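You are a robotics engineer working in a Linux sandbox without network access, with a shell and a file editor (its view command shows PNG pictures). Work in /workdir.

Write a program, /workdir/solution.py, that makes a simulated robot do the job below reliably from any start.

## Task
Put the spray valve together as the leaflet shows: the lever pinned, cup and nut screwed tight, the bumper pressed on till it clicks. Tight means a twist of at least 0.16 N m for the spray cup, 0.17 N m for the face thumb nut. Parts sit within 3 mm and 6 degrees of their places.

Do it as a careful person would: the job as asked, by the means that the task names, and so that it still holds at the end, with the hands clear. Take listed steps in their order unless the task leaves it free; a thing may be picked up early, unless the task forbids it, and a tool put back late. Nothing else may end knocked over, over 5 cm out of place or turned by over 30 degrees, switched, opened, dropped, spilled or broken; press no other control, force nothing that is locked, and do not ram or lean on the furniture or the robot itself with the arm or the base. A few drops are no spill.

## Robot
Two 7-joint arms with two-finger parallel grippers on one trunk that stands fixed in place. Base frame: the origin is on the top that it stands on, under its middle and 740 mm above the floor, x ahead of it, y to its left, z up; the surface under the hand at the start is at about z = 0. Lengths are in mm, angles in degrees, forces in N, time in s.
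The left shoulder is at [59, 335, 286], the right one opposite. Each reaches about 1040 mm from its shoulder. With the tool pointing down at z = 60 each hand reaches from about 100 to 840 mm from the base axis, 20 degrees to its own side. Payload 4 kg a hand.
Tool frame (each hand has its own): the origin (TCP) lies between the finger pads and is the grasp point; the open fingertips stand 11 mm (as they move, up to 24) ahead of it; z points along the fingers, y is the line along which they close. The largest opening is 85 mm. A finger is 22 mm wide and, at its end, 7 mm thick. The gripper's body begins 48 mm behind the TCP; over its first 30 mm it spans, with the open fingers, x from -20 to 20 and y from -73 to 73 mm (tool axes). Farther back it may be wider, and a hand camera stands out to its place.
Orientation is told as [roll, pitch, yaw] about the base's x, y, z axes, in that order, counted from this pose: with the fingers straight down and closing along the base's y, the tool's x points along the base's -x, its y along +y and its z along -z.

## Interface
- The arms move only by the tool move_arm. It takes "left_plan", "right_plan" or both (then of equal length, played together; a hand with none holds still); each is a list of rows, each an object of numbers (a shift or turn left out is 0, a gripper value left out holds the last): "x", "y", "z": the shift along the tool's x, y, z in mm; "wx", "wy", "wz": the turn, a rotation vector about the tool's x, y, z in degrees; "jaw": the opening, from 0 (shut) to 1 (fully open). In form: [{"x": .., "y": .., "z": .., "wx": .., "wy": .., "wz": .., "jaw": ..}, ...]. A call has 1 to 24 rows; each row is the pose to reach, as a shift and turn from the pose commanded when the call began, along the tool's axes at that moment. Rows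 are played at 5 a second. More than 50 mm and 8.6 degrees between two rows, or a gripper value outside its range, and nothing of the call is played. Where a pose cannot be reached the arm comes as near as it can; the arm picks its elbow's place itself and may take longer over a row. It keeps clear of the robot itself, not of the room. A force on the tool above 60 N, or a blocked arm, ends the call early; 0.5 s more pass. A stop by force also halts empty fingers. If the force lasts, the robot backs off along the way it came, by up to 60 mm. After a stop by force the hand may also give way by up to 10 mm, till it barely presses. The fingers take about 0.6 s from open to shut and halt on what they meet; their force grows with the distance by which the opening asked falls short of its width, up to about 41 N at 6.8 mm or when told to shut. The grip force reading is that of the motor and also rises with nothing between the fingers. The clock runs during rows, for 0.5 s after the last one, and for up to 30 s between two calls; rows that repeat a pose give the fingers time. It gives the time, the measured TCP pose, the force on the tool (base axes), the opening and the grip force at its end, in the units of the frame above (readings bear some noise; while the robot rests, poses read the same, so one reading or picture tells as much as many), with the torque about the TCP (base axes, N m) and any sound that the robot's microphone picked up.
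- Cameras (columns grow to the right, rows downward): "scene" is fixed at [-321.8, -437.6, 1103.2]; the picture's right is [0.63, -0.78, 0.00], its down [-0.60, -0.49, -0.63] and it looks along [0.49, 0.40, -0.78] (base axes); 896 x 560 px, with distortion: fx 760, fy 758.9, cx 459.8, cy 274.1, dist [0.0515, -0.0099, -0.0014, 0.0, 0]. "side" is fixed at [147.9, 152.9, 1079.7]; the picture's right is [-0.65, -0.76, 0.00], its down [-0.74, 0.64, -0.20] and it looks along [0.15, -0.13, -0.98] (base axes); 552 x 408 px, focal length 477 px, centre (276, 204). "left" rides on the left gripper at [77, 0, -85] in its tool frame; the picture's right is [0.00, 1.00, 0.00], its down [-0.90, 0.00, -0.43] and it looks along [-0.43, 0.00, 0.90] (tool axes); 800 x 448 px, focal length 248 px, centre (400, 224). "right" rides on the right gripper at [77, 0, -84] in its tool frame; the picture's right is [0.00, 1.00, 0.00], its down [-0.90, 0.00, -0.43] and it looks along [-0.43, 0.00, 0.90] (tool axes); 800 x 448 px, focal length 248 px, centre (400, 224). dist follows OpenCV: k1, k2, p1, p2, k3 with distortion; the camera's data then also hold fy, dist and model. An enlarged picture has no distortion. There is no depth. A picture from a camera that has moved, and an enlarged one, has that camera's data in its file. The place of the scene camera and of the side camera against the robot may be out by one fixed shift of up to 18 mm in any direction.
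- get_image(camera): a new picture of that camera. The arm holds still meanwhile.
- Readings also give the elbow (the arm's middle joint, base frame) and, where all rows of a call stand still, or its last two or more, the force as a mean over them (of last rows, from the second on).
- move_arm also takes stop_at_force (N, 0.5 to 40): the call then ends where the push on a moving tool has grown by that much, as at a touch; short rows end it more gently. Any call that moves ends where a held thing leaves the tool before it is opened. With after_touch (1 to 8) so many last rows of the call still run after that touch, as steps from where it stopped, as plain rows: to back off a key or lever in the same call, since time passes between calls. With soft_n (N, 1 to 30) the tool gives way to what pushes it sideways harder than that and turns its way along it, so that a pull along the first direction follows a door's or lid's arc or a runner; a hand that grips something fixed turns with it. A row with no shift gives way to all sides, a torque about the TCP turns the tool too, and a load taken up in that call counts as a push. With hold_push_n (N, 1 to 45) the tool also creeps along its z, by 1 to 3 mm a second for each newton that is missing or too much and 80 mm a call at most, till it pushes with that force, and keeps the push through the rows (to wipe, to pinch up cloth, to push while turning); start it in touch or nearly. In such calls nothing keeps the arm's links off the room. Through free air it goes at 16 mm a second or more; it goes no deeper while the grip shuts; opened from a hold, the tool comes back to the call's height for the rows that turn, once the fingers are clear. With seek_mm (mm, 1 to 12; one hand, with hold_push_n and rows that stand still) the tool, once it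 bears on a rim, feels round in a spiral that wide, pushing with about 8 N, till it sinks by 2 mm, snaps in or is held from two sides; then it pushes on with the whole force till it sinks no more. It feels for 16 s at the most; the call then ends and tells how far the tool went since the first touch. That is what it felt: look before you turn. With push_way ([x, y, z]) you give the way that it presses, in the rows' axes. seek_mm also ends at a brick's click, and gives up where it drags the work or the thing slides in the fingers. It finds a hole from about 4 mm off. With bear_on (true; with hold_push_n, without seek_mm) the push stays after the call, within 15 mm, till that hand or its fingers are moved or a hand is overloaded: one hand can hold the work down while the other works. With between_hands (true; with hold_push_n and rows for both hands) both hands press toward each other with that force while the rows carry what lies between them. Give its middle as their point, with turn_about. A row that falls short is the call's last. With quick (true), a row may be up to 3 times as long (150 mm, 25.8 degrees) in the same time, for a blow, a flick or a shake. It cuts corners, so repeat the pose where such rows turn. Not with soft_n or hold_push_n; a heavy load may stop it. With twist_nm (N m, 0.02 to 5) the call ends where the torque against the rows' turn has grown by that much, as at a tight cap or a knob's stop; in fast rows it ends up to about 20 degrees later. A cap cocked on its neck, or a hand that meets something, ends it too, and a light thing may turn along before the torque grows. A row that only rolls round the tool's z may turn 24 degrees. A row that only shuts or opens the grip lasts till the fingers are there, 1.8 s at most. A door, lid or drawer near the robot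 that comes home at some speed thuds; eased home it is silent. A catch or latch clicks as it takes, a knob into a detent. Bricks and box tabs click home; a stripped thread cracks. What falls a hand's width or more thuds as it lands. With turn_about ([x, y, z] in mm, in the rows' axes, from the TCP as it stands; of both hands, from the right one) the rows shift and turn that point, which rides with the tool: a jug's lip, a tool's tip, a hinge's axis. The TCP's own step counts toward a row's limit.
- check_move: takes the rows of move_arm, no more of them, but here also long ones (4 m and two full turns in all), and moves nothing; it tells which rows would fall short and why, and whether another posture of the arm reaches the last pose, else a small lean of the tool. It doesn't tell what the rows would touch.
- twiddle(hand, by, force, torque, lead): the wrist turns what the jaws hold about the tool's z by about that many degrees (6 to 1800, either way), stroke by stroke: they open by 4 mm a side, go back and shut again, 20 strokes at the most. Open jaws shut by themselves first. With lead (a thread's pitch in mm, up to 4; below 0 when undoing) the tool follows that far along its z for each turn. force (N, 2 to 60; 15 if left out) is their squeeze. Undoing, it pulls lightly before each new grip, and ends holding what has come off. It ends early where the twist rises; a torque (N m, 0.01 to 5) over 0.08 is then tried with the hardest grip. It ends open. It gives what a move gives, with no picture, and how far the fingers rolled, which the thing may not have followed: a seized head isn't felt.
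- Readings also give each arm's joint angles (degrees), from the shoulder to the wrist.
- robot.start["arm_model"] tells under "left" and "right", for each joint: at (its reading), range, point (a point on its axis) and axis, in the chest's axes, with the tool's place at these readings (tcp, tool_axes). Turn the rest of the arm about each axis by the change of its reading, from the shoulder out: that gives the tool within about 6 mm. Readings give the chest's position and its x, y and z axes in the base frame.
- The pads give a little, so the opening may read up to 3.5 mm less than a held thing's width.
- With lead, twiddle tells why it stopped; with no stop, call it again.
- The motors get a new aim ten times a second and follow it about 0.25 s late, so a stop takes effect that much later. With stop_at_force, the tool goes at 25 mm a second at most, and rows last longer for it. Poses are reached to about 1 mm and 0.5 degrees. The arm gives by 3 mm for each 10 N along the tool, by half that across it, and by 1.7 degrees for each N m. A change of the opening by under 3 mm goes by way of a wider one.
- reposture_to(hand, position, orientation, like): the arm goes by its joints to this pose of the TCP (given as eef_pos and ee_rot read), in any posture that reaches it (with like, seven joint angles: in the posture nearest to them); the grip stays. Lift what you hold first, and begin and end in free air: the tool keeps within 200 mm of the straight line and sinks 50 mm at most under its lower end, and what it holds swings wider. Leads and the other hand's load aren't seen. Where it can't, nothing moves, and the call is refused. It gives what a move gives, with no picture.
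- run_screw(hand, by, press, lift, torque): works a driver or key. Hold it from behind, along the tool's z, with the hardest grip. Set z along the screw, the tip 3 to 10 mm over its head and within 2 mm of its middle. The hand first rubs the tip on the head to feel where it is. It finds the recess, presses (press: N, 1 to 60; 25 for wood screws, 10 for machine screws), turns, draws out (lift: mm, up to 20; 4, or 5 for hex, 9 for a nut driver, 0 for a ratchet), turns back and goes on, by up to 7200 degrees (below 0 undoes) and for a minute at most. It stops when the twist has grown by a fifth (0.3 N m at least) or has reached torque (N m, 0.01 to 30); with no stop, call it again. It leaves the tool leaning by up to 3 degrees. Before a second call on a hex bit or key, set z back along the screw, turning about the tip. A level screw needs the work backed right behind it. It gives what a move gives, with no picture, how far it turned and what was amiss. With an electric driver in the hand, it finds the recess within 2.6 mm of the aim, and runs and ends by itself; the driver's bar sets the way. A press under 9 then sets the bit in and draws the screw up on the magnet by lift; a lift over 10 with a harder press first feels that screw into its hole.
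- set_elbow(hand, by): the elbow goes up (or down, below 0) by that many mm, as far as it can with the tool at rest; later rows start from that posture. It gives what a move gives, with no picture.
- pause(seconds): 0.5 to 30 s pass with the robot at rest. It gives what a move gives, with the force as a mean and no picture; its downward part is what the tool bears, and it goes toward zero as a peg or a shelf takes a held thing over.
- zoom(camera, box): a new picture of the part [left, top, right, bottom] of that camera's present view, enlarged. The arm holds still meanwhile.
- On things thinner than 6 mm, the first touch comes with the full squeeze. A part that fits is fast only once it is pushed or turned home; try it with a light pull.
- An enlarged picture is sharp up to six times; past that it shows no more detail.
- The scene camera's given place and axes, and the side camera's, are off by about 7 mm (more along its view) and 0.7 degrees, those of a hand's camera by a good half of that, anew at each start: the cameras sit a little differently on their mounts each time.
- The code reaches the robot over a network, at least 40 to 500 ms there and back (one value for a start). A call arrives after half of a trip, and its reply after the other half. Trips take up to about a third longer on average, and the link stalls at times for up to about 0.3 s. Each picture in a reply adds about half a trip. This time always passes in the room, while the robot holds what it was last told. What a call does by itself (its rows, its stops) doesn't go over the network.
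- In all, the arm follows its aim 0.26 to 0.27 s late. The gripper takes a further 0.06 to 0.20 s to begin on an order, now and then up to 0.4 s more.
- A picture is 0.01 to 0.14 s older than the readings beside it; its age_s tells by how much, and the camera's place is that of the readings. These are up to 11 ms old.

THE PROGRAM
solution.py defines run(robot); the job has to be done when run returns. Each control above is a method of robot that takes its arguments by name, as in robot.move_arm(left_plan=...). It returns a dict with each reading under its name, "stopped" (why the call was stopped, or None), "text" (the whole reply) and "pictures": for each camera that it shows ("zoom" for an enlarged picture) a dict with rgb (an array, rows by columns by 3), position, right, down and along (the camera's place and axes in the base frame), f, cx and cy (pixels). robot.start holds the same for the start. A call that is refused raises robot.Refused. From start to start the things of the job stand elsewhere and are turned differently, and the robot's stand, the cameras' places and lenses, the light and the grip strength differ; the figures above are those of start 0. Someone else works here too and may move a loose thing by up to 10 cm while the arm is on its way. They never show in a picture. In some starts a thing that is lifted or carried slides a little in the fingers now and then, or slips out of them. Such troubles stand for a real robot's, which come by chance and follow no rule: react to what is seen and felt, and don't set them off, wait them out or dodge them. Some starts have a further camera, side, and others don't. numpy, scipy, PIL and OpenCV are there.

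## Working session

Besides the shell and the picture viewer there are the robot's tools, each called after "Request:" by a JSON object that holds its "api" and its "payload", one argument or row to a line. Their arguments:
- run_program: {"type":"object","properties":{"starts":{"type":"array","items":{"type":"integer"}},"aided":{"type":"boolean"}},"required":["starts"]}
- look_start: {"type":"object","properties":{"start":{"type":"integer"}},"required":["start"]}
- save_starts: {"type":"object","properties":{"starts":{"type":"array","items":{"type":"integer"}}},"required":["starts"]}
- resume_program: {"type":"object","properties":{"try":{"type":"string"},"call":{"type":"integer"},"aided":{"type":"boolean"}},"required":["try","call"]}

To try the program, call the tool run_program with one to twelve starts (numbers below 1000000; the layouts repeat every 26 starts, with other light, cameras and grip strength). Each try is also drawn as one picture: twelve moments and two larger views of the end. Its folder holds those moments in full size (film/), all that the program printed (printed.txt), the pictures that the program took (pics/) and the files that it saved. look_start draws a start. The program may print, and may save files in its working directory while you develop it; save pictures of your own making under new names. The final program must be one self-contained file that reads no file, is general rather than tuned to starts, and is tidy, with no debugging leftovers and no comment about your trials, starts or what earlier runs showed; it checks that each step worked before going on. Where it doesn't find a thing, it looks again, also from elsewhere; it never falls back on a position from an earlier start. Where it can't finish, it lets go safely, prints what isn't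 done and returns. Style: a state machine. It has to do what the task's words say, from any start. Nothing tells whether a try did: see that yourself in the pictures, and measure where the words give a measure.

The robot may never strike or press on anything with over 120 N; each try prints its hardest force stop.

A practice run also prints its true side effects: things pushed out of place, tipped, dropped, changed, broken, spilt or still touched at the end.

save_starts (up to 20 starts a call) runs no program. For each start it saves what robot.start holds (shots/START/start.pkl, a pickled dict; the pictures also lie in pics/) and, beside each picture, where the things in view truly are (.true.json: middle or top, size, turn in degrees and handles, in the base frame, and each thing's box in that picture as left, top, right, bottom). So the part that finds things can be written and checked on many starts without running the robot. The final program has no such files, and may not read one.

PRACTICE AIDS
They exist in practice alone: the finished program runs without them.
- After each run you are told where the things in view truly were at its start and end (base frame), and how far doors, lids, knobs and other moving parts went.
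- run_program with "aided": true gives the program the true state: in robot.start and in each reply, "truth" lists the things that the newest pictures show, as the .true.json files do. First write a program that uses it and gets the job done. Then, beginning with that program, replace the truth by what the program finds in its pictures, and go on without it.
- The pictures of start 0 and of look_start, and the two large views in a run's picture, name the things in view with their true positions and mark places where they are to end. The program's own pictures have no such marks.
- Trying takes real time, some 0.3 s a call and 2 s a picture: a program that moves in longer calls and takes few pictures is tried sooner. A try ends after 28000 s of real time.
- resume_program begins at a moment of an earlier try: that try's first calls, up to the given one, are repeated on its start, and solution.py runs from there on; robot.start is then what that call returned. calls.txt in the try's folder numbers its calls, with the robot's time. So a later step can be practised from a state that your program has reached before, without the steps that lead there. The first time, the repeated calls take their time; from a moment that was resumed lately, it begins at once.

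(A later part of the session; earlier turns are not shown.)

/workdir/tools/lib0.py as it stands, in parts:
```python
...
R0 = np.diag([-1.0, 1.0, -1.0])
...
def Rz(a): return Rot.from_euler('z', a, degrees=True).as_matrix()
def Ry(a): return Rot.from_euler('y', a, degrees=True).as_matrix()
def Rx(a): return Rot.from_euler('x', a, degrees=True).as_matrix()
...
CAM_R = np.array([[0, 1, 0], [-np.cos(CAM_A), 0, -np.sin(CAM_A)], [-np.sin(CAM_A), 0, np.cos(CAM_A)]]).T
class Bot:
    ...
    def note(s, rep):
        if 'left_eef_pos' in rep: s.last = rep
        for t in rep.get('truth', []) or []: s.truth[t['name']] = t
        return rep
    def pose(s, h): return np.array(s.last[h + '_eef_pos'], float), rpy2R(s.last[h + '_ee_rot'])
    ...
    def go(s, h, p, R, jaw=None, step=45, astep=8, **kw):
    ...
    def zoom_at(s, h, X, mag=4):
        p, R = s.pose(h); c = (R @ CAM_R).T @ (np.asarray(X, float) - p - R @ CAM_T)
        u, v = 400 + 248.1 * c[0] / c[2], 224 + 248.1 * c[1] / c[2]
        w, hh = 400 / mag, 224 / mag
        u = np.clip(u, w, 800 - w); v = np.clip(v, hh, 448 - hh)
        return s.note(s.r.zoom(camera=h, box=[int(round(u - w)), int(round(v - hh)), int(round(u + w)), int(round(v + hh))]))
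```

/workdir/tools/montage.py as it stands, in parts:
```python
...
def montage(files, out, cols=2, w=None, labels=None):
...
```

```bash
cd /workdir; python3 - <<'EOF'
import pickle, numpy as np
for s in range(13):
    d=pickle.load(open(f'shots/{s}/start.pkl','rb'))
    for h in ('left','right'):
        p=d['pictures'][h]
        print(s,h,{k:(v if k!='rgb' else v.shape) for k,v in p.items() if k not in ('position','right','down','age_s')}, np.round(p['position']-d[h+'_eef_pos'],1), d[h+'_gripper_width'], d[h+'_joint angles'])
ims=[]
import cv2,sys
sys.path.insert(0,'tools'); from montage import montage
montage([f'shots/{s}/pics/000_{h}.png' for s in range(1,7) for h in ('left','right')],'tmp/m.png',2,800)
EOF
cat > tmp/e.py <<'EOF'
def run(robot):
    b = Bot(robot)
    L = np.array(b.truth['spray valve leaflet']['centre'])+[-50,0,-50]
    b.go('right', np.array([425.,-330,350]), R0)
    for h,sg in (('left',1),('right',-1)):
        for (dx,dy,dz,yaw,pitch,roll) in [(-110,0,220,0,0,0),(-110,0,220,0,-30,0),(-110,0,230,45,-20,0),(-110,0,230,-45,-20,0),(-140,-60,220,90*sg,-15,0),
                                    (-130,100,220,0,-15,-25),(-130,-100,220,0,-15,25),(-150,0,190,0,-40,0),(-100,0,320,0,10,0),(-110,0,250,130*sg,0,0),(-110,0,250,30*sg,0,0)]:
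            p = L+[dx,dy,dz]; R = Rz(yaw)@Ry(pitch)@Rx(roll)@R0
            b.go(h,p,R); b.note(robot.pause(seconds=0.5))
            robot.get_image(camera=h)
            b.zoom_at(h,L,2)
        b.go(h, np.array([425.,400*sg,350]), R0)
EOF
cat tools/lib0.py tmp/e.py > solution.py
```

```text
0 left {'along': array([ 4.305e-01, -1.000e-04, -9.026e-01]), 'f': 248.1, 'cx': 400.0, 'cy': 224.0, 'rgb': (448, 800, 3)} [-76.8   0.2  84.8] 85.3 [-15.3, 22.7, -40.2, 83.1, 14.7, 79.5, 154.6]
0 right {'along': array([ 4.305e-01,  1.000e-04, -9.025e-01]), 'f': 248.1, 'cx': 400.0, 'cy': 224.0, 'rgb': (448, 800, 3)} [-75.9   0.   84.2] 85.4 [-14.7, 18.3, -52.3, 84.0, 14.5, 84.8, 142.5]
1 left {'along': array([ 0.431 ,  0.001 , -0.9024]), 'f': 248.1, 'cx': 400.0, 'cy': 224.0, 'rgb': (448, 800, 3)} [-76.7   0.1  84.7] 85.1 [10.8, 24.1, -29.7, 84.7, 12.1, 74.4, 138.4]
1 right {'along': array([ 0.4316,  0.0012, -0.9021]), 'f': 248.1, 'cx': 400.0, 'cy': 224.0, 'rgb': (448, 800, 3)} [-77.4   0.7  84. ] 85.4 [-43.9, 30.0, -80.6, 83.3, 29.6, 91.1, 145.4]
2 left {'along': array([ 0.4314,  0.0013, -0.9022]), 'f': 248.1, 'cx': 400.0, 'cy': 224.0, 'rgb': (448, 800, 3)} [-77.3   0.   84.6] 84.9 [125.2, -29.1, 76.9, 93.6, 28.3, 93.0, 131.6]
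2 right {'along': array([ 4.302e-01,  9.000e-04, -9.028e-01]), 'f': 248.1, 'cx': 400.0, 'cy': 224.0, 'rgb': (448, 800, 3)} [-77.6   0.4  84.5] 85.0 [27.9, 12.2, -14.2, 82.5, 3.0, 85.6, 137.9]
3 left {'along': array([ 4.308e-01,  2.000e-04, -9.025e-01]), 'f': 248.1, 'cx': 400.0, 'cy': 224.0, 'rgb': (448, 800, 3)} [-77.1   0.1  84.6] 85.1 [-33.1, 18.4, -69.1, 90.3, 17.3, 83.2, 143.0]
3 right {'along': array([ 4.321e-01,  7.000e-04, -9.018e-01]), 'f': 248.1, 'cx': 400.0, 'cy': 224.0, 'rgb': (448, 800, 3)} [-76.3  -0.2  84.4] 84.9 [-25.7, 17.5, -62.5, 84.2, 15.5, 87.5, 143.6]
4 left {'along': array([ 0.4297,  0.0014, -0.903 ]), 'f': 248.1, 'cx': 400.0, 'cy': 224.0, 'rgb': (448, 800, 3)} [-76.8  -0.1  84.5] 85.0 [-32.5, 26.5, -65.4, 80.9, 24.0, 87.6, 148.5]
4 right {'along': array([ 0.4292,  0.001 , -0.9032]), 'f': 248.1, 'cx': 400.0, 'cy': 224.0, 'rgb': (448, 800, 3)} [-76.7  -1.1  84.5] 85.0 [14.6, 10.2, -27.0, 85.1, 4.6, 85.7, 138.5]
5 left {'along': array([ 0.43  ,  0.002 , -0.9028]), 'f': 248.1, 'cx': 400.0, 'cy': 224.0, 'rgb': (448, 800, 3)} [-77.   -0.1  84.6] 85.0 [16.8, 35.8, -24.9, 59.0, 14.3, 87.9, 142.0]
5 right {'along': array([ 0.4308,  0.0017, -0.9024]), 'f': 248.1, 'cx': 400.0, 'cy': 224.0, 'rgb': (448, 800, 3)} [-77.1   0.2  83.8] 85.3 [43.9, 20.1, 68.5, 95.1, -19.0, 77.9, -152.5]
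6 left {'along': array([ 0.4291, -0.001 , -0.9032]), 'f': 248.1, 'cx': 400.0, 'cy': 224.0, 'rgb': (448, 800, 3)} [-76.9   0.3  84.7] 85.2 [-8.6, 19.6, -24.6, 91.8, 8.5, 70.5, 162.4]
6 right {'along': array([ 4.293e-01, -5.000e-04, -9.031e-01]), 'f': 248.1, 'cx': 400.0, 'cy': 224.0, 'rgb': (448, 800, 3)} [-77.5   1.1  84.3] 85.4 [-10.7, 20.8, -46.6, 95.4, 15.9, 70.6, 140.7]
7 left {'along': array([ 0.4304,  0.0011, -0.9026]), 'f': 248.1, 'cx': 400.0, 'cy': 224.0, 'rgb': (448, 800, 3)} [-76.8  -0.1  84.8] 85.4 [36.3, 32.6, -11.7, 49.5, 6.3, 98.4, 134.7]
7 right {'along': array([ 0.4304,  0.0012, -0.9027]), 'f': 248.1, 'cx': 400.0, 'cy': 224.0, 'rgb': (448, 800, 3)} [-76.4   0.2  84.5] 84.9 [15.5, 15.7, 42.1, 99.2, -11.1, 69.4, -150.6]
8 left {'along': array([ 0.4312,  0.0018, -0.9022]), 'f': 248.1, 'cx': 400.0, 'cy': 224.0, 'rgb': (448, 800, 3)} [-76.7  -0.2  84.7] 85.4 [8.1, 22.5, -29.7, 88.2, 11.5, 72.4, 140.5]
8 right {'along': array([ 0.432 ,  0.0024, -0.9019]), 'f': 248.1, 'cx': 400.0, 'cy': 224.0, 'rgb': (448, 800, 3)} [-76.2   0.5  84.2] 85.3 [-22.9, 32.4, -62.6, 82.3, 28.7, 82.4, 140.4]
9 left {'along': array([ 4.305e-01, -2.000e-04, -9.027e-01]), 'f': 248.1, 'cx': 400.0, 'cy': 224.0, 'rgb': (448, 800, 3)} [-76.9   0.1  84.7] 85.0 [11.1, 7.9, -27.6, 88.4, 3.7, 84.5, 141.2]
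9 right {'along': array([ 4.311e-01,  4.000e-04, -9.023e-01]), 'f': 248.1, 'cx': 400.0, 'cy': 224.0, 'rgb': (448, 800, 3)} [-77.1  -0.8  84.4] 85.5 [-33.4, 33.9, -70.7, 90.3, 32.5, 79.1, 139.4]
10 left {'along': array([ 4.298e-01, -2.000e-04, -9.029e-01]), 'f': 248.1, 'cx': 400.0, 'cy': 224.0, 'rgb': (448, 800, 3)} [-76.7   0.1  84.6] 85.0 [-6.1, 17.8, -39.4, 91.9, 11.6, 74.5, 144.8]
10 right {'along': array([ 0.4306,  0.001 , -0.9025]), 'f': 248.1, 'cx': 400.0, 'cy': 224.0, 'rgb': (448, 800, 3)} [-77.3   1.   84.3] 85.0 [-10.1, 17.5, -46.4, 83.4, 12.6, 84.4, 143.7]
11 left {'along': array([ 4.294e-01, -8.000e-04, -9.031e-01]), 'f': 248.1, 'cx': 400.0, 'cy': 224.0, 'rgb': (448, 800, 3)} [-76.9   0.   84.7] 84.9 [-0.3, 12.5, -26.1, 93.7, 5.7, 75.0, 153.2]
11 right {'along': array([ 0.4294, -0.001 , -0.9032]), 'f': 248.1, 'cx': 400.0, 'cy': 224.0, 'rgb': (448, 800, 3)} [-77.5   0.5  84.2] 85.1 [20.8, 9.5, -19.1, 86.2, 3.1, 84.8, 140.1]
12 left {'along': array([ 0.4308,  0.0011, -0.9024]), 'f': 248.1, 'cx': 400.0, 'cy': 224.0, 'rgb': (448, 800, 3)} [-76.8   0.1  84.6] 85.3 [2.4, 14.6, -26.9, 89.0, 6.7, 78.0, 150.0]
12 right {'along': array([ 0.4312,  0.0017, -0.9023]), 'f': 248.1, 'cx': 400.0, 'cy': 224.0, 'rgb': (448, 800, 3)} [-76.    0.4  84.3] 85.1 [-10.0, 17.0, -45.5, 83.5, 12.1, 84.5, 144.6]
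```

Request:
{"api": "run_program", "payload": {
  "starts": [0],
  "aided": true
}}

```text
start 0: the program ran to its end; ended at 91 s after 91 calls; force stops 0; side effects: none; picture: runs/007_start0/film.png
truly, at the start (base frame, mm): spray valve body middle [421.0, 144.0, 90.0], turned 163.0 degrees; hold-open ring middle [414.0, 519.0, 15.0], turned -91.0 degrees; valve cartridge middle [291.0, 403.0, 19.0], turned -1.0 degrees; squeeze lever middle [358.0, -79.0, 20.0], turned -90.0 degrees; pivot pin middle [299.0, 510.0, 18.0], turned -91.0 degrees; mesh strainer middle [502.0, 287.0, 7.0], turned 71.0 degrees; flow restrictor middle [541.0, 225.0, 5.0], turned 80.0 degrees; face gasket middle [380.0, -190.0, 15.0], turned -90.0 degrees; spray face middle [261.0, 35.0, 6.0], turned -53.0 degrees; spray cup middle [274.0, -230.0, 27.0], turned -7.0 degrees; face thumb nut middle [490.0, -33.0, 12.0], turned -107.0 degrees; rubber bumper middle [510.0, 381.0, 15.0], turned -46.0 degrees; spray valve leaflet middle [672.0, 149.0, 133.0], turned -90.0 degrees; grey parts tray middle [390.0, -135.0, 7.0], turned -90.0 degrees; grey parts tray middle [383.0, 459.0, 9.0], turned -91.0 degrees
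truly, at the end (base frame, mm): spray valve body middle [421.0, 144.0, 90.0], turned 163.0 degrees; hold-open ring middle [414.0, 519.0, 15.0], turned -91.0 degrees; valve cartridge middle [291.0, 403.0, 19.0], turned -1.0 degrees; squeeze lever middle [358.0, -79.0, 20.0], turned -90.0 degrees; pivot pin middle [299.0, 510.0, 18.0], turned -91.0 degrees; mesh strainer middle [502.0, 287.0, 7.0], turned 71.0 degrees; flow restrictor middle [541.0, 225.0, 5.0], turned 80.0 degrees; face gasket middle [380.0, -190.0, 15.0], turned -90.0 degrees; spray face middle [261.0, 35.0, 6.0], turned -53.0 degrees; spray cup middle [274.0, -230.0, 27.0], turned -7.0 degrees; face thumb nut middle [490.0, -33.0, 12.0], turned -107.0 degrees; rubber bumper middle [510.0, 381.0, 15.0], turned -46.0 degrees; grey parts tray middle [383.0, 459.0, 9.0], turned -91.0 degrees; spray valve leaflet middle [672.0, 149.0, 133.0], turned -90.0 degrees; grey parts tray middle [390.0, -135.0, 7.0], turned -90.0 degrees
1.0, 0.6] w 85.3 0.1 t 28.9 q [-24.0, 21.9, -80.7, 122.4, 75.4, 53.5, 79.5]
go left [522. 149. 403.] err [-1.8 -0.7 -0.5] [-0.1  -0.1   0.02] F [0.3, 0.3, 0.2] w 85.3 0.0 t 32.5 q [1.2, 43.1, -60.3, 40.1, 32.3, 117.6, 139.5]
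go left [512. 149. 333.] err [ 0.9 -0.4  0.7] [-0.28  0.02  0.1 ] F [0.2, 0.3, 0.9] w 85.3 0.2 t 37.7 q [2.5, 27.9, -33.1, 69.4, 14.6, 86.6, 16.6]
go left [512. 149. 333.] err [ 0.1  0.6 -0.5] [ 0.4   0.11 -0.1 ] F [-1.3, 0.0, -0.2] w 85.3 0.1 t 42.1 q [-7.6, 34.2, -56.6, 69.0, 28.2, 90.7, 106.4]
go left [425. 400. 350.] err [-0.3 -2.8  0.1] [-0.1 -0.3 -0.3] F [0.3, -0.2, 0.0] w 85.3 0.1 t 45.1 q [-65.1, 25.6, -81.9, 88.4, 25.4, 87.7, 163.4]
go right [512. 149. 303.] err [-0.4  1.9  0.7] [ 0.4 -0.2  0. ] F [-0.1, -0.3, 0.3] w 85.4 0.0 t 51.4 q [45.7, 63.8, -64.7, 3.7, 63.0, 114.2, 130.7]
go right [512. 149. 303.] err [ 0.3  0.1 -0.2] [-0.17  0.3   0.1 ] F [-0.2, 0.5, 1.2] w 85.4 0.0 t 54.4 q [33.4, 49.6, -62.4, 60.3, 72.0, 87.7, 96.1]
go right [512. 149. 313.] err [ 0.6 -0.2 -0.3] [-0.06 -0.2  -0.07] F [0.1, 0.0, -0.5] w 85.4 0.0 t 57.4 q [19.5, 53.3, -79.1, 59.0, 64.2, 83.5, 147.0]
go right [512. 149. 313.] err [-1.3 -1.8 -1.8] [ 0.54 -0.39  0.54] F [-0.3, 0.3, -0.8] w 85.4 0.2 t 63.9 q [55.9, 65.5, -88.0, 1.8, 109.3, 116.5, 87.2]
go right [482.  89. 303.] err [28.9 58.1  8.3] [-4.47 -2.61 45.58] F [-0.9, -0.1, -0.1] w 85.4 0.1 t 65.9 q [55.9, 65.5, -88.0, 1.8, 109.2, 116.5, 87.2]
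go right [492. 249. 303.] err [  17.1 -100.9    7. ] [ 21.21 -13.98 -35.66] F [0.2, -0.7, -0.8] w 85.4 0.0 t 68.1 q [54.0, 65.5, -88.9, 6.2, 108.1, 117.1, 84.9]
go right [492.  49. 303.] err [ 0.5 -0.7  0.2] [-0.   0.2  0.1] F [0.4, -0.3, 0.8] w 85.4 0.1 t 72.1 q [-7.0, 60.6, -104.3, 88.6, 73.3, 77.4, 94.5]
go right [472. 149. 273.] err [ 0.7 -0.2  1.2] [-0.31 -0.1  -0.06] F [0.1, -0.5, -0.3] w 85.4 0.0 t 74.9 q [33.0, 54.4, -73.9, 77.3, 90.6, 94.7, 76.5]
go right [522. 149. 403.] err [-17.2  -0.2 -44.3] [  0.29 -16.8   -0.11] F [-0.3, -0.7, -0.4] w 85.4 0.0 t 78.2 q [47.8, 59.2, -74.7, 4.9, 77.7, 115.0, 129.3]
go right [512. 149. 333.] err [-4.   2.  16.9] [-5.59 -4.85 95.56] F [0.3, 0.3, 1.1] w 85.4 0.0 t 82.5 q [49.9, 60.6, -92.4, 1.1, 97.5, 115.3, 97.0]
go right [512. 149. 333.] err [-4.   0.  12.4] [ 0.26 -5.46 -3.48] F [-0.8, -1.1, 0.6] w 85.4 0.0 t 84.8 q [47.9, 61.0, -93.6, 4.1, 96.1, 115.6, 96.1]
go right [ 425. -400.  350.] err [-1.  -0.4 -1. ] [ 0.   0.  -0.3] F [-0.3, -0.6, 0.3] w 85.4 0.0 t 90.6 q [-59.5, 49.5, -110.8, 88.5, 47.9, 106.6, 136.5]
```

View /workdir/tmp/m.png

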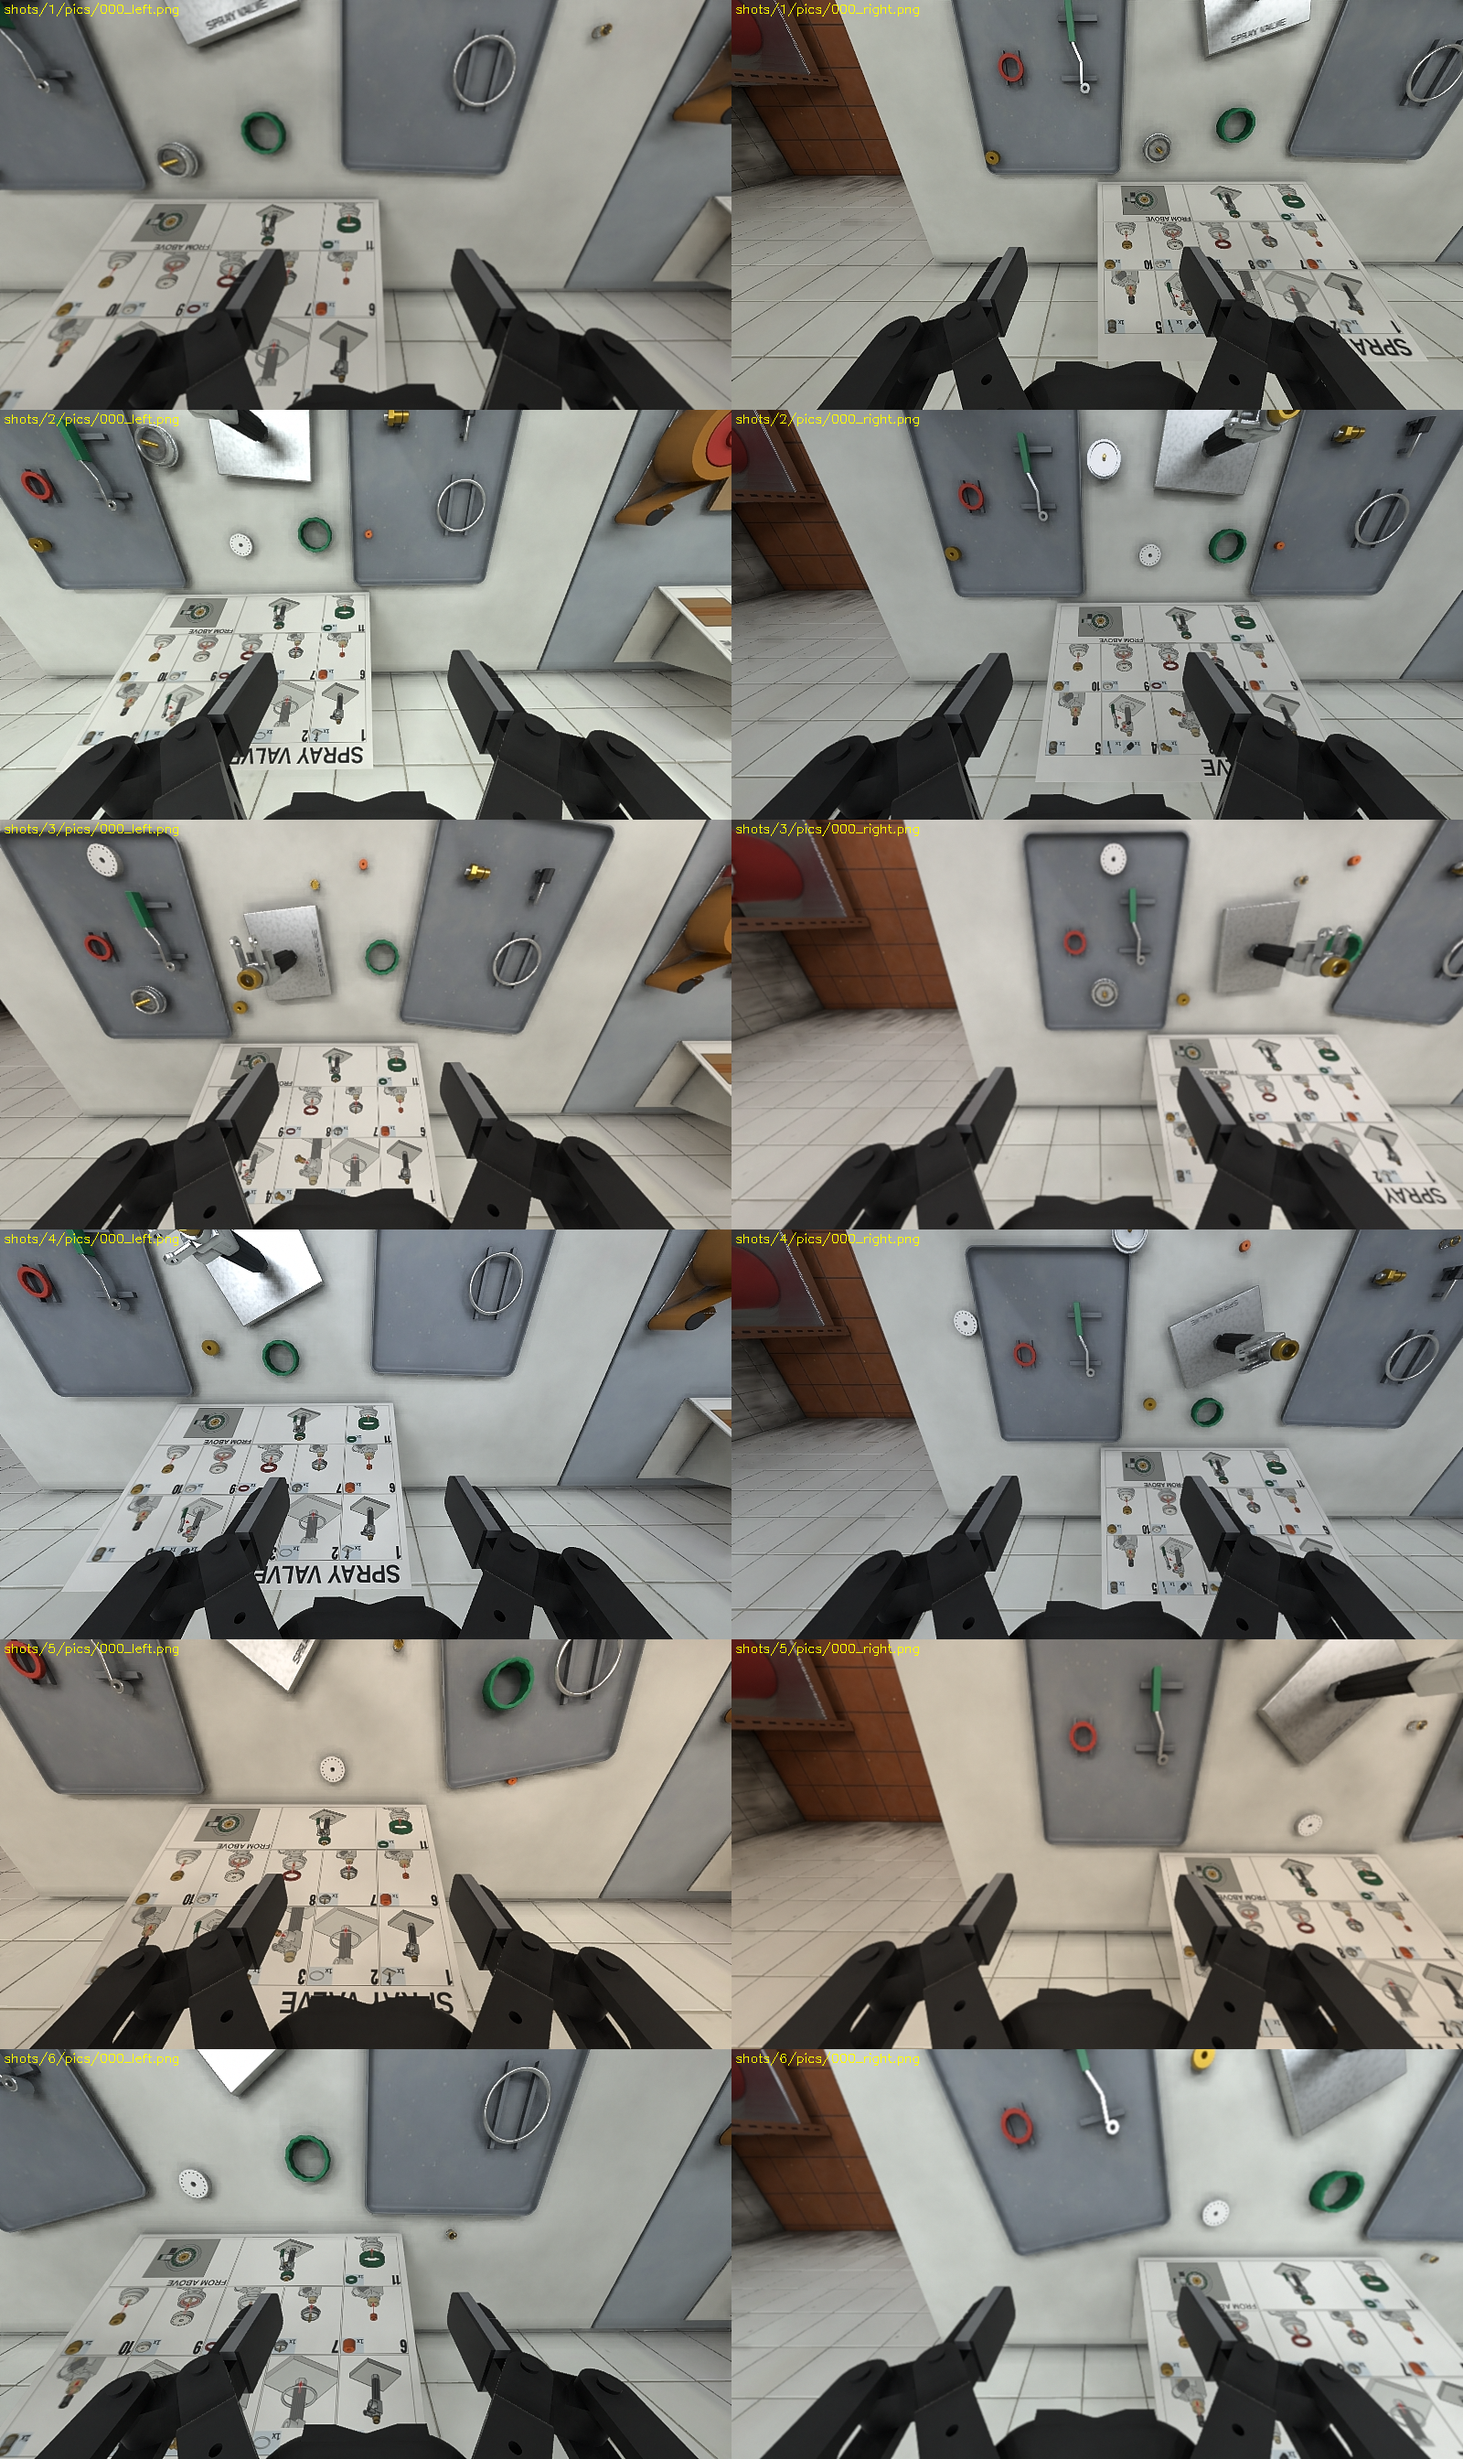

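```bash
cd /workdir; cat > tools/ba.py <<'EOF'
import numpy as np, cv2, json, glob, os, sys
from scipy.spatial.transform import Rotation as Rot
from scipy.optimize import least_squares
from scipy.sparse import lil_matrix
def load(f):
    d=json.load(open(f[:-4]+'.json')); d['img']=cv2.imread(f); d['file']=f
    R=np.array([d['right'],d['down'],d['along']]).T; U,_,V=np.linalg.svd(R); d['R']=U@V; d['p']=np.array(d['position']); return d
def proj(v,X,dl=None):
    R,p=v['R'],v['p']
    if dl is not None: p=p+R@dl[:3]; R=R@Rot.from_rotvec(np.radians(dl[3:6])).as_matrix()
    c=(X-p)@R; return np.stack([v['cx']+v['f']*c[...,0]/c[...,2], v['cy']+v['f']*c[...,1]/c[...,2]],-1)
def rectify(v,O,U,V,W,H,s,dl=None):
    g=np.stack(np.meshgrid(np.arange(W),np.arange(H)),-1)*s
    X=O+g[...,:1]*U+g[...,1:]*V
    uv=(proj(v,X,dl)-0.5).astype(np.float32)
    return cv2.remap(v['img'],uv[...,0],uv[...,1],cv2.INTER_CUBIC)
EOF
cat > tmp/t.py <<'EOF'
import sys; sys.path.insert(0,'tools')
from ba import *
fs=sorted(glob.glob('runs/007_start0/pics/*_zoom.png'))
V=[load(f) for f in fs]; hand=[0]*11+[1]*11
sift=cv2.SIFT_create(3000,enable_precise_upscale=True)
for v in V:
    g=cv2.cvtColor(v['img'],cv2.COLOR_BGR2GRAY)
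    m=(cv2.dilate((cv2.erode((g<70).astype(np.uint8),np.ones((15,15)))),np.ones((45,45)))==0).astype(np.uint8)
    k,d=sift.detectAndCompute(g,m); v['k']=np.array([p.pt for p in k])+0.5; v['d']=d
par={}
def find(a):
    while par.setdefault(a,a)!=a: a=par[a]
    return a
def ray(v,uv):
    d=np.c_[(uv[:,0]-v['cx'])/v['f'],(uv[:,1]-v['cy'])/v['f'],np.ones(len(uv))]@v['R'].T; return d/np.linalg.norm(d,axis=1)[:,None]
bf=cv2.BFMatcher()
for i in range(len(V)):
    for j in range(i):
        ms=[a for a,b in bf.knnMatch(V[i]['d'],V[j]['d'],k=2) if a.distance<0.7*b.distance]
        if len(ms)<20: continue
        A=V[i]['k'][[m.queryIdx for m in ms]]; B=V[j]['k'][[m.trainIdx for m in ms]]
        H,inl=cv2.findHomography(A,B,cv2.RANSAC,1.0)
        if inl.sum()<20: continue
        for m,o in zip(ms,inl[:,0]):
            if o: par[find((i,m.queryIdx))]=find((j,m.trainIdx))
tr={}
for a in list(par): tr.setdefault(find(a),[]).append(a)
tr=[t for t in tr.values() if len(t)>=8 and len({a[0] for a in t})==len(t)]
print(len(tr))
X=[];obs=[]
for n,t in enumerate(tr):
    A=np.zeros((3,3));b=np.zeros(3)
    for i,k in t:
        d=ray(V[i],V[i]['k'][k:k+1])[0]; M=np.eye(3)-np.outer(d,d); A+=M; b+=M@V[i]['p']; obs.append((i,n,*V[i]['k'][k]))
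    X.append(np.linalg.solve(A,b))
X=np.array(X); obs=np.array(obs); oi=obs[:,0].astype(int); on=obs[:,1].astype(int)
def solve(free):
    NP=12+(6*len(V) if free else 0)
    def res(x):
        P=x[NP:].reshape(-1,3); r=np.zeros((len(obs),2))
        for i,v in enumerate(V):
            dl=x[6*hand[i]:6*hand[i]+6]+(x[12+6*i:18+6*i] if free else 0)
            r[oi==i]=proj(v,P[on[oi==i]],dl)-obs[oi==i,2:]
        return np.r_[r.ravel(), (x[12:NP].reshape(-1,6)/[.3,.3,.3,.06,.06,.06]*0.3).ravel()]
    x=np.r_[np.zeros(NP),X.ravel()]
    for it in range(8):
        r=res(x); J=np.zeros((len(r),len(x)),np.float64)
        for k in range(NP):
            d=x.copy(); d[k]+=1e-4; J[:,k]=(res(d)-r)/1e-4
        for a in range(3):
            d=x.copy(); d[NP+a::3]+=1e-4; dr=(res(d)-r)/1e-4
            J[np.arange(2*len(obs)),NP+3*np.repeat(on,2)+a]=dr[:2*len(obs)]
        w=1/np.sqrt(1+(r/(1 if it>1 else 30))**2)
        import scipy.sparse as sp
        Js=sp.csr_matrix(J*w[:,None]); x-=np.linalg.solve((Js.T@Js).toarray(),Js.T@(r*w))
    r=res(x)[:2*len(obs)].reshape(-1,2)
    print('handeye',np.round(x[:12].reshape(2,6),3),'rms',np.sqrt((r**2).mean()),np.median(abs(r)))
    for i in range(len(V)): print(i,(oi==i).sum(),np.round(r[oi==i].mean(0),2),np.round(r[oi==i].std(0),2), np.round(x[12+6*i:18+6*i],2) if free else '')
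np.set_printoptions(suppress=True,linewidth=200)
solve(False); solve(True)
EOF
python3 tmp/t.py
```

```text
543
handeye [[-0.301  1.265  1.899 -0.076 -0.314  0.008]
 [ 2.629 -5.456 -1.897  0.028  0.015  0.18 ]] rms 0.3718303254485978 0.21241323673700663
0 324 [-0.31 -0.11] [0.34 0.31] 
1 349 [ 0.01 -0.07] [0.33 0.31] 
2 321 [-0.32 -0.02] [0.31 0.36] 
3 321 [ 0.09 -0.16] [0.4  0.36] 
4 258 [-0.03 -0.1 ] [0.45 0.37] 
5 302 [0.07 0.3 ] [0.31 0.35] 
6 306 [ 0.07 -0.11] [0.27 0.36] 
7 380 [0.31 0.11] [0.34 0.33] 
8 248 [0.09 0.13] [0.28 0.3 ] 
9 245 [-0.19 -0.3 ] [0.55 0.4 ] 
10 309 [0.1 0.4] [0.31 0.33] 
11 335 [ 0.27 -0.1 ] [0.3  0.28] 
12 370 [-0.04 -0.23] [0.39 0.3 ] 
13 343 [ 0.3  -0.07] [0.34 0.37] 
14 326 [-0.18 -0.  ] [0.23 0.26] 
15 324 [-0.16  0.11] [0.24 0.28] 
16 317 [-0.3   0.19] [0.27 0.31] 
17 320 [0.14 0.1 ] [0.31 0.34] 
18 353 [-0.   -0.03] [0.38 0.27] 
19 336 [ 0.27 -0.04] [0.25 0.31] 
20 317 [-0.15  0.03] [0.3 0.3] 
21 322 [-0.09  0.09] [0.3  0.32] 
handeye [[-0.365  1.815  2.29  -0.008 -0.293 -0.008]
 [ 2.648 -5.138 -2.139  0.059  0.026  0.144]] rms 0.29974711554036343 0.13215453959298884
0 324 [-0.01 -0.  ] [0.26 0.27] [ 0.    0.11  0.06  0.02 -0.03 -0.01]
1 349 [-0.  0.] [0.27 0.27] [ 0.18 -0.18  0.16 -0.01 -0.02  0.01]
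2 321 [-0.   -0.02] [0.29 0.35] [ 0.02  0.07 -0.16  0.01 -0.04  0.02]
3 321 [-0.   -0.01] [0.33 0.34] [-0.01 -0.01  0.22  0.04  0.05 -0.02]
4 258 [ 0.01 -0.  ] [0.42 0.35] [-0.14 -0.04  0.02  0.01 -0.02  0.02]
5 302 [0. 0.] [0.29 0.33] [-0.03 -0.11  0.09 -0.06 -0.    0.  ]
6 306 [ 0. -0.] [0.25 0.35] [-0.04 -0.16 -0.13 -0.01  0.04 -0.02]
7 380 [ 0. -0.] [0.31 0.29] [ 0.14  0.04  0.09 -0.    0.02  0.02]
8 248 [-0.  0.] [0.25 0.29] [ 0.12  0.3  -0.    0.02 -0.01 -0.03]
9 245 [-0.03  0.01] [0.51 0.37] [-0.26 -0.26 -0.5  -0.01  0.03  0.02]
10 309 [-0.01  0.01] [0.24 0.3 ] [ 0.02  0.26  0.05 -0.01 -0.   -0.01]
11 335 [ 0. -0.] [0.29 0.26] [ 0.15  0.   -0.05  0.03  0.   -0.  ]
12 370 [-0. -0.] [0.28 0.28] [ 0.02 -0.12 -0.29 -0.01  0.    0.03]
13 343 [-0.  0.] [0.29 0.33] [ 0.5   0.07  0.05  0.01 -0.03  0.02]
14 326 [ 0. -0.] [0.22 0.26] [-0.2   0.07  0.19  0.01  0.01 -0.01]
15 324 [0. 0.] [0.22 0.27] [-0.3   0.11  0.13  0.    0.02 -0.01]
16 317 [-0. -0.] [0.25 0.31] [-0.22  0.04  0.02 -0.02 -0.01  0.  ]
17 320 [0. 0.] [0.3  0.33] [ 0.17 -0.3  -0.   -0.05  0.01  0.01]
18 353 [0.01 0.  ] [0.35 0.25] [ 0.04  0.03  0.01 -0.01  0.    0.01]
19 336 [-0.  0.] [0.23 0.31] [ 0.25 -0.17  0.11 -0.01 -0.01 -0.  ]
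20 317 [-0.    0.01] [0.29 0.28] [-0.17  0.01 -0.02  0.   -0.   -0.02]
21 322 [ 0. -0.] [0.28 0.29] [-0.17  0.25 -0.15  0.04 -0.   -0.02]
```

```bash
cd /workdir; cat > tmp/e.py <<'EOF'
def run(robot):
    np.set_printoptions(suppress=True,linewidth=200)
    b = Bot(robot)
    def rel(h,pic):
        p,R=b.pose(h); C=np.array([pic['right'],pic['down'],pic['along']]).T
        print('REL',h,np.round(R.T@(pic['position']-p),2), np.round(np.degrees(Rot.from_matrix(CAM_R.T@R.T@C).as_rotvec()),3), b.last[h+'_gripper_width'])
    for h in ('left','right'): rel(h,robot.start['pictures'][h])
    for h,sg in (('left',1),('right',-1)):
        for (yaw,pitch,roll),jaw in zip([(0,0,0),(90*sg,0,0),(0,-30,0),(0,0,30),(160*sg,0,0),(0,0,0)],(1,0.7,0.5,0.3,0.15,0)):
            p = np.array([400,300*sg,250.]); R = Rz(yaw)@Ry(pitch)@Rx(roll)@R0
            b.go(h,p,R,jaw=jaw); b.note(robot.pause(seconds=0.5))
            rel(h,robot.get_image(camera=h)['pictures'][h])
EOF
cat tools/lib0.py tmp/e.py > solution.py
```

```text
(no output)
```

Request:
{"api": "run_program", "payload": {
  "starts": [0,1]
}}

```text
start 0: the program ran to its end; ended at 53 s after 36 calls; force stops 0; side effects: none; picture: runs/008_start0/film.png
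truly, at the start (base frame, mm): spray valve body middle [421.0, 144.0, 90.0], turned 163.0 degrees; hold-open ring middle [414.0, 519.0, 15.0], turned -91.0 degrees; valve cartridge middle [291.0, 403.0, 19.0], turned -1.0 degrees; squeeze lever middle [358.0, -79.0, 20.0], turned -90.0 degrees; pivot pin middle [299.0, 510.0, 18.0], turned -91.0 degrees; mesh strainer middle [502.0, 287.0, 7.0], turned 71.0 degrees; flow restrictor middle [541.0, 225.0, 5.0], turned 80.0 degrees; face gasket middle [380.0, -190.0, 15.0], turned -90.0 degrees; spray face middle [261.0, 35.0, 6.0], turned -53.0 degrees; spray cup middle [274.0, -230.0, 27.0], turned -7.0 degrees; face thumb nut middle [490.0, -33.0, 12.0], turned -107.0 degrees; rubber bumper middle [510.0, 381.0, 15.0], turned -46.0 degrees; spray valve leaflet middle [672.0, 149.0, 133.0], turned -90.0 degrees; grey parts tray middle [390.0, -135.0, 7.0], turned -90.0 degrees; grey parts tray middle [383.0, 459.0, 9.0], turned -91.0 degrees
truly, at the end (base frame, mm): spray valve body middle [421.0, 144.0, 90.0], turned 163.0 degrees; hold-open ring middle [414.0, 519.0, 15.0], turned -91.0 degrees; valve cartridge middle [291.0, 403.0, 19.0], turned -1.0 degrees; squeeze lever middle [358.0, -79.0, 20.0], turned -90.0 degrees; pivot pin middle [299.0, 510.0, 18.0], turned -91.0 degrees; mesh strainer middle [502.0, 287.0, 7.0], turned 71.0 degrees; flow restrictor middle [541.0, 225.0, 5.0], turned 80.0 degrees; face gasket middle [380.0, -190.0, 15.0], turned -90.0 degrees; spray face middle [261.0, 35.0, 6.0], turned -53.0 degrees; spray cup middle [274.0, -230.0, 27.0], turned -7.0 degrees; face thumb nut middle [490.0, -33.0, 12.0], turned -107.0 degrees; rubber bumper middle [510.0, 381.0, 15.0], turned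 -46.0 degrees; grey parts tray middle [383.0, 459.0, 9.0], turned -91.0 degrees; grey parts tray middle [390.0, -135.0, 7.0], turned -90.0 degrees; spray valve leaflet middle [672.0, 149.0, 133.0], turned -90.0 degrees
left [400. 300. 250.] err [-0.8 -1.6  0.7] [ 0.  -0.1  0.1] F [0.2, -0.3, 0.2] w 85.3 0.0 t 1.4 q [-29.6, 11.7, -41.0, 107.7, 8.5, 63.6, 165.3]
REL left [ 76.8    0.23 -84.8 ] [ 0.014 -0.026  0.079] 85.3
go left [400. 300. 250.] err [ 0.9  1.7 -0.6] [ 0.2  0.1 -0.1] F [-0.2, 0.1, -0.4] w 59.0 0.0 t 5.5 q [-17.8, 10.2, -26.2, 107.8, 5.2, 63.2, 79.7]
REL left [ 76.91   0.08 -84.57] [ 0.009 -0.08   0.033] 59.0
go left [400. 300. 250.] err [-0.8  0.7  0.1] [-0.17 -0.1   0.1 ] F [0.4, 0.1, -0.1] w 42.3 0.0 t 9.6 q [-4.4, -9.4, -10.6, 134.8, 3.4, 24.6, 170.6]
REL left [ 76.72   0.03 -84.71] [-0.019  0.014  0.054] 42.3
go left [400. 300. 250.] err [ 0.3 -0.4  0.7] [ 0.1 -0.3  0. ] F [-0.1, 1.0, -0.4] w 25.3 0.0 t 12.5 q [4.7, 19.9, -31.2, 105.1, 34.8, 79.7, 130.7]
REL left [ 76.72   0.03 -84.6 ] [ 0.014 -0.004  0.093] 25.3
go left [400. 300. 250.] err [-0.2  0.4 -0.5] [-0.09  0.35  0.3 ] F [0.8, -0.5, 0.5] w 12.2 0.1 t 18.4 q [2.0, 8.7, -3.0, 108.3, 0.3, 63.4, 14.5]
REL left [ 77.12   0.06 -84.64] [ 0.022 -0.026  0.093] 12.2
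go left [400. 300. 250.] err [-0.1 -0.5  1.2] [ 0.2 -0.1 -0.2] F [-0.5, -0.1, 0.1] w 0.2 29.8 t 24.4 q [-13.7, 9.4, -21.6, 108.0, 4.1, 63.3, 170.6]
REL left [ 76.45   0.06 -84.63] [-0.007  0.013  0.024] 0.2
go right [ 400. -300.  250.] err [-3.8 -0.9  0.5] [0.2 0.  0. ] F [-0.8, 0.2, 1.0] w 85.4 0.1 t 27.0 q [-37.2, 13.1, -50.0, 107.9, 11.0, 64.0, 163.1]
REL right [ 75.9  -0.2 -84.4] [0.006 0.011 0.017] 85.4
go right [ 400. -300.  250.] err [ 3.2  0.2 -0.8] [-0.   0.3 -0. ] F [0.4, -0.6, 0.7] w 59.9 0.0 t 31.1 q [-22.5, 11.4, -32.4, 107.2, 6.8, 63.6, 77.6]
REL right [ 77.3    0.78 -84.1 ] [ 0.007 -0.06   0.072] 59.9
go right [ 400. -300.  250.] err [0.8 0.3 0. ] [-0.26 -0.2  -0.35] F [-1.3, 0.2, 0.1] w 42.1 0.0 t 35.2 q [-8.7, -9.2, -15.3, 134.6, 3.6, 24.4, 169.8]
REL right [ 76.3   -0.01 -84.21] [-0.013 -0.044  0.068] 42.1
go right [ 400. -300.  250.] err [-0.4  1.  -1.7] [0.4 0.2 0.3] F [0.2, -0.4, -0.5] w 25.4 0.1 t 39.3 q [103.1, -39.9, 93.8, 111.8, 10.9, 61.7, 168.4]
REL right [ 75.98  -0.46 -84.32] [0.01  0.002 0.035] 25.4
go right [ 400. -300.  250.] err [-0.3 -0.8  1.2] [-0.09 -0.03 -0.2 ] F [0.1, -0.1, -0.3] w 13.4 0.0 t 45.2 q [64.5, 16.5, 75.2, 110.2, -17.3, 66.5, 37.0]
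REL right [ 77.38  -0.04 -84.3 ] [ 0.025 -0.04   0.052] 13.4
go right [ 400. -300.  250.] err [ 1.3 -0.1  0. ] [-0.1 -0.1 -0.1] F [-0.3, -0.5, 0.2] w 0.0 30.8 t 51.5 q [5.0, 8.5, 0.2, 108.5, 0.1, 63.0, 175.0]
REL right [ 76.    -0.11 -84.6 ] [0.047 0.016 0.049] 0.0

start 1: the program ran to its end; ended at 65 s after 36 calls; force stops 0; side effects: none; picture: runs/008_start1/film.png
truly, at the start (base frame, mm): spray valve body middle [236.0, -71.0, 90.0], turned 107.0 degrees; hold-open ring middle [341.0, 254.0, 15.0], turned -92.0 degrees; valve cartridge middle [217.0, 141.0, 19.0], turned -2.0 degrees; squeeze lever middle [308.0, -329.0, 20.0], turned -90.0 degrees; pivot pin middle [227.0, 248.0, 18.0], turned -92.0 degrees; mesh strainer middle [295.0, 397.0, 7.0], turned -78.0 degrees; flow restrictor middle [215.0, 309.0, 9.0], turned 96.0 degrees; face gasket middle [330.0, -440.0, 15.0], turned -90.0 degrees; spray face middle [196.0, -229.0, 6.0], turned 64.0 degrees; spray cup middle [460.0, -189.0, 23.0], turned 109.0 degrees; face thumb nut middle [476.0, -498.0, 12.0], turned 169.0 degrees; rubber bumper middle [420.0, -52.0, 11.0], turned 62.0 degrees; spray valve leaflet middle [625.0, -90.0, 133.0], turned -90.0 degrees; grey parts tray middle [309.0, 195.0, 9.0], turned -92.0 degrees; grey parts tray middle [340.0, -385.0, 7.0], turned -90.0 degrees
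truly, at the end (base frame, mm): spray valve body middle [236.0, -71.0, 90.0], turned 107.0 degrees; hold-open ring middle [341.0, 254.0, 15.0], turned -92.0 degrees; valve cartridge middle [217.0, 141.0, 19.0], turned -2.0 degrees; squeeze lever middle [308.0, -329.0, 20.0], turned -90.0 degrees; pivot pin middle [227.0, 248.0, 18.0], turned -92.0 degrees; mesh strainer middle [295.0, 397.0, 7.0], turned -78.0 degrees; flow restrictor middle [215.0, 309.0, 9.0], turned 96.0 degrees; face gasket middle [330.0, -440.0, 15.0], turned -90.0 degrees; spray face middle [196.0, -229.0, 6.0], turned 64.0 degrees; spray cup middle [460.0, -189.0, 23.0], turned 109.0 degrees; face thumb nut middle [476.0, -498.0, 12.0], turned 169.0 degrees; rubber bumper middle [420.0, -52.0, 11.0], turned 62.0 degrees; grey parts tray middle [340.0, -385.0, 7.0], turned -90.0 degrees; grey parts tray middle [309.0, 195.0, 9.0], turned -92.0 degrees; spray valve leaflet middle [625.0, -90.0, 133.0], turned -90.0 degrees; red tape gun middle [248.0, 610.0, 29.0], turned 0.0 degrees
5.4
go left [400. 300. 250.] err [-0.3 -2.8  1.2] [0. 0. 0.] F [-0.2, 0.8, 0.1] w 85.1 0.1 t 2.6 q [-17.2, 9.9, -26.2, 107.8, 4.9, 63.4, 169.2]
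REL left [ 76.8  -0.1 -84.7] [0.009 0.075 0.029] 85.1
go left [400. 300. 250.] err [ 0.7  2.5 -1.3] [ 0.   0.3 -0.1] F [-0.8, -0.1, -0.5] w 59.3 0.1 t 8.3 q [-8.1, 9.4, -14.4, 108.0, 2.5, 63.2, 82.8]
REL left [ 76.7    0.01 -84.7 ] [-0.004 -0.019  0.06 ] 59.3
go left [400. 300. 250.] err [ 0.2 -0.7  0.8] [ 0.09 -0.3   0.05] F [0.3, 0.1, -0.1] w 42.6 0.1 t 13.4 q [0.6, -9.4, -7.2, 134.8, 7.0, 24.7, 166.4]
REL left [ 77.16   0.19 -84.71] [-0.019  0.05   0.071] 42.6
go left [400. 300. 250.] err [-0.2  0.7  0.6] [-0.1 -0.2  0.1] F [0.0, -0.1, 0.2] w 25.1 0.1 t 17.2 q [10.2, 18.5, -23.4, 105.3, 32.6, 78.0, 133.5]
REL left [ 76.87  -0.06 -84.75] [-0.028  0.101  0.016] 25.1
go left [400. 300. 250.] err [-0.3  0.6 -0.7] [ 0.15 -0.16  0.1 ] F [-0.2, 0.2, -0.2] w 12.6 0.0 t 24.0 q [7.8, 8.2, 3.4, 109.0, -0.4, 62.7, 15.6]
REL left [ 76.71  -0.17 -84.87] [-0.028 -0.049  0.021] 12.6
go left [400. 300. 250.] err [ 0.6 -0.1  0.1] [ 0.   0.1 -0.1] F [-0.2, 0.2, 0.9] w 0.0 27.5 t 30.8 q [-8.0, 9.2, -14.8, 108.1, 2.5, 63.2, 172.4]
REL left [ 77.2    0.33 -84.53] [-0.035 -0.018  0.093] 0.0
go right [ 400. -300.  250.] err [-0.1 -1.1 -1.1] [ 0.  -0.1  0. ] F [0.3, 0.2, 0.1] w 85.4 0.0 t 34.1 q [-52.6, 29.4, -82.6, 107.2, 31.0, 71.4, 140.3]
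REL right [ 76.85   0.8  -84.63] [0.063 0.048 0.029] 85.4
go right [ 400. -300.  250.] err [-0.6  0.5  2. ] [0.1 0.3 0.1] F [0.3, 0.4, 0.2] w 60.1 0.1 t 39.1 q [-40.9, 15.5, -56.3, 106.9, 14.0, 65.3, 69.6]
REL right [ 77.4   -0.31 -84.63] [0.06  0.003 0.081] 59.9
go right [ 400. -300.  250.] err [-0.6  1.3 -1.1] [-0.35 -0.   -0.2 ] F [-0.6, 0.5, 0.0] w 42.0 0.1 t 44.3 q [-17.9, -9.5, -23.2, 134.4, -0.8, 24.5, 174.5]
REL right [ 77.1    0.53 -84.6 ] [-0.038  0.016  0.095] 42.0
go right [ 400. -300.  250.] err [-0.2  0.   0.6] [ 0.2 -0.2  0.3] F [0.1, 0.1, 0.1] w 25.3 0.0 t 49.3 q [102.5, -39.6, 93.3, 111.7, 10.8, 61.7, 168.7]
REL right [ 77.01   0.24 -84.2 ] [-0.004  0.086  0.122] 25.3
go right [ 400. -300.  250.] err [1.4 0.  0.7] [ 0.03  0.22 -0.3 ] F [0.5, -0.3, 0.0] w 13.4 0.1 t 56.2 q [65.5, 19.1, 78.9, 109.8, -20.2, 67.9, 40.4]
REL right [ 76.65  -0.58 -84.17] [ 0.101 -0.116 -0.014] 13.4
go right [ 400. -300.  250.] err [ 0.4 -0.2  0.2] [ 0.1 -0.1  0.1] F [-0.7, -0.4, -1.1] w 0.0 28.3 t 63.4 q [3.4, 8.4, -1.5, 108.6, 0.2, 63.0, 175.2]
REL right [ 77.1    0.58 -84.5 ] [-0.012  0.016  0.09 ] 0.0
```

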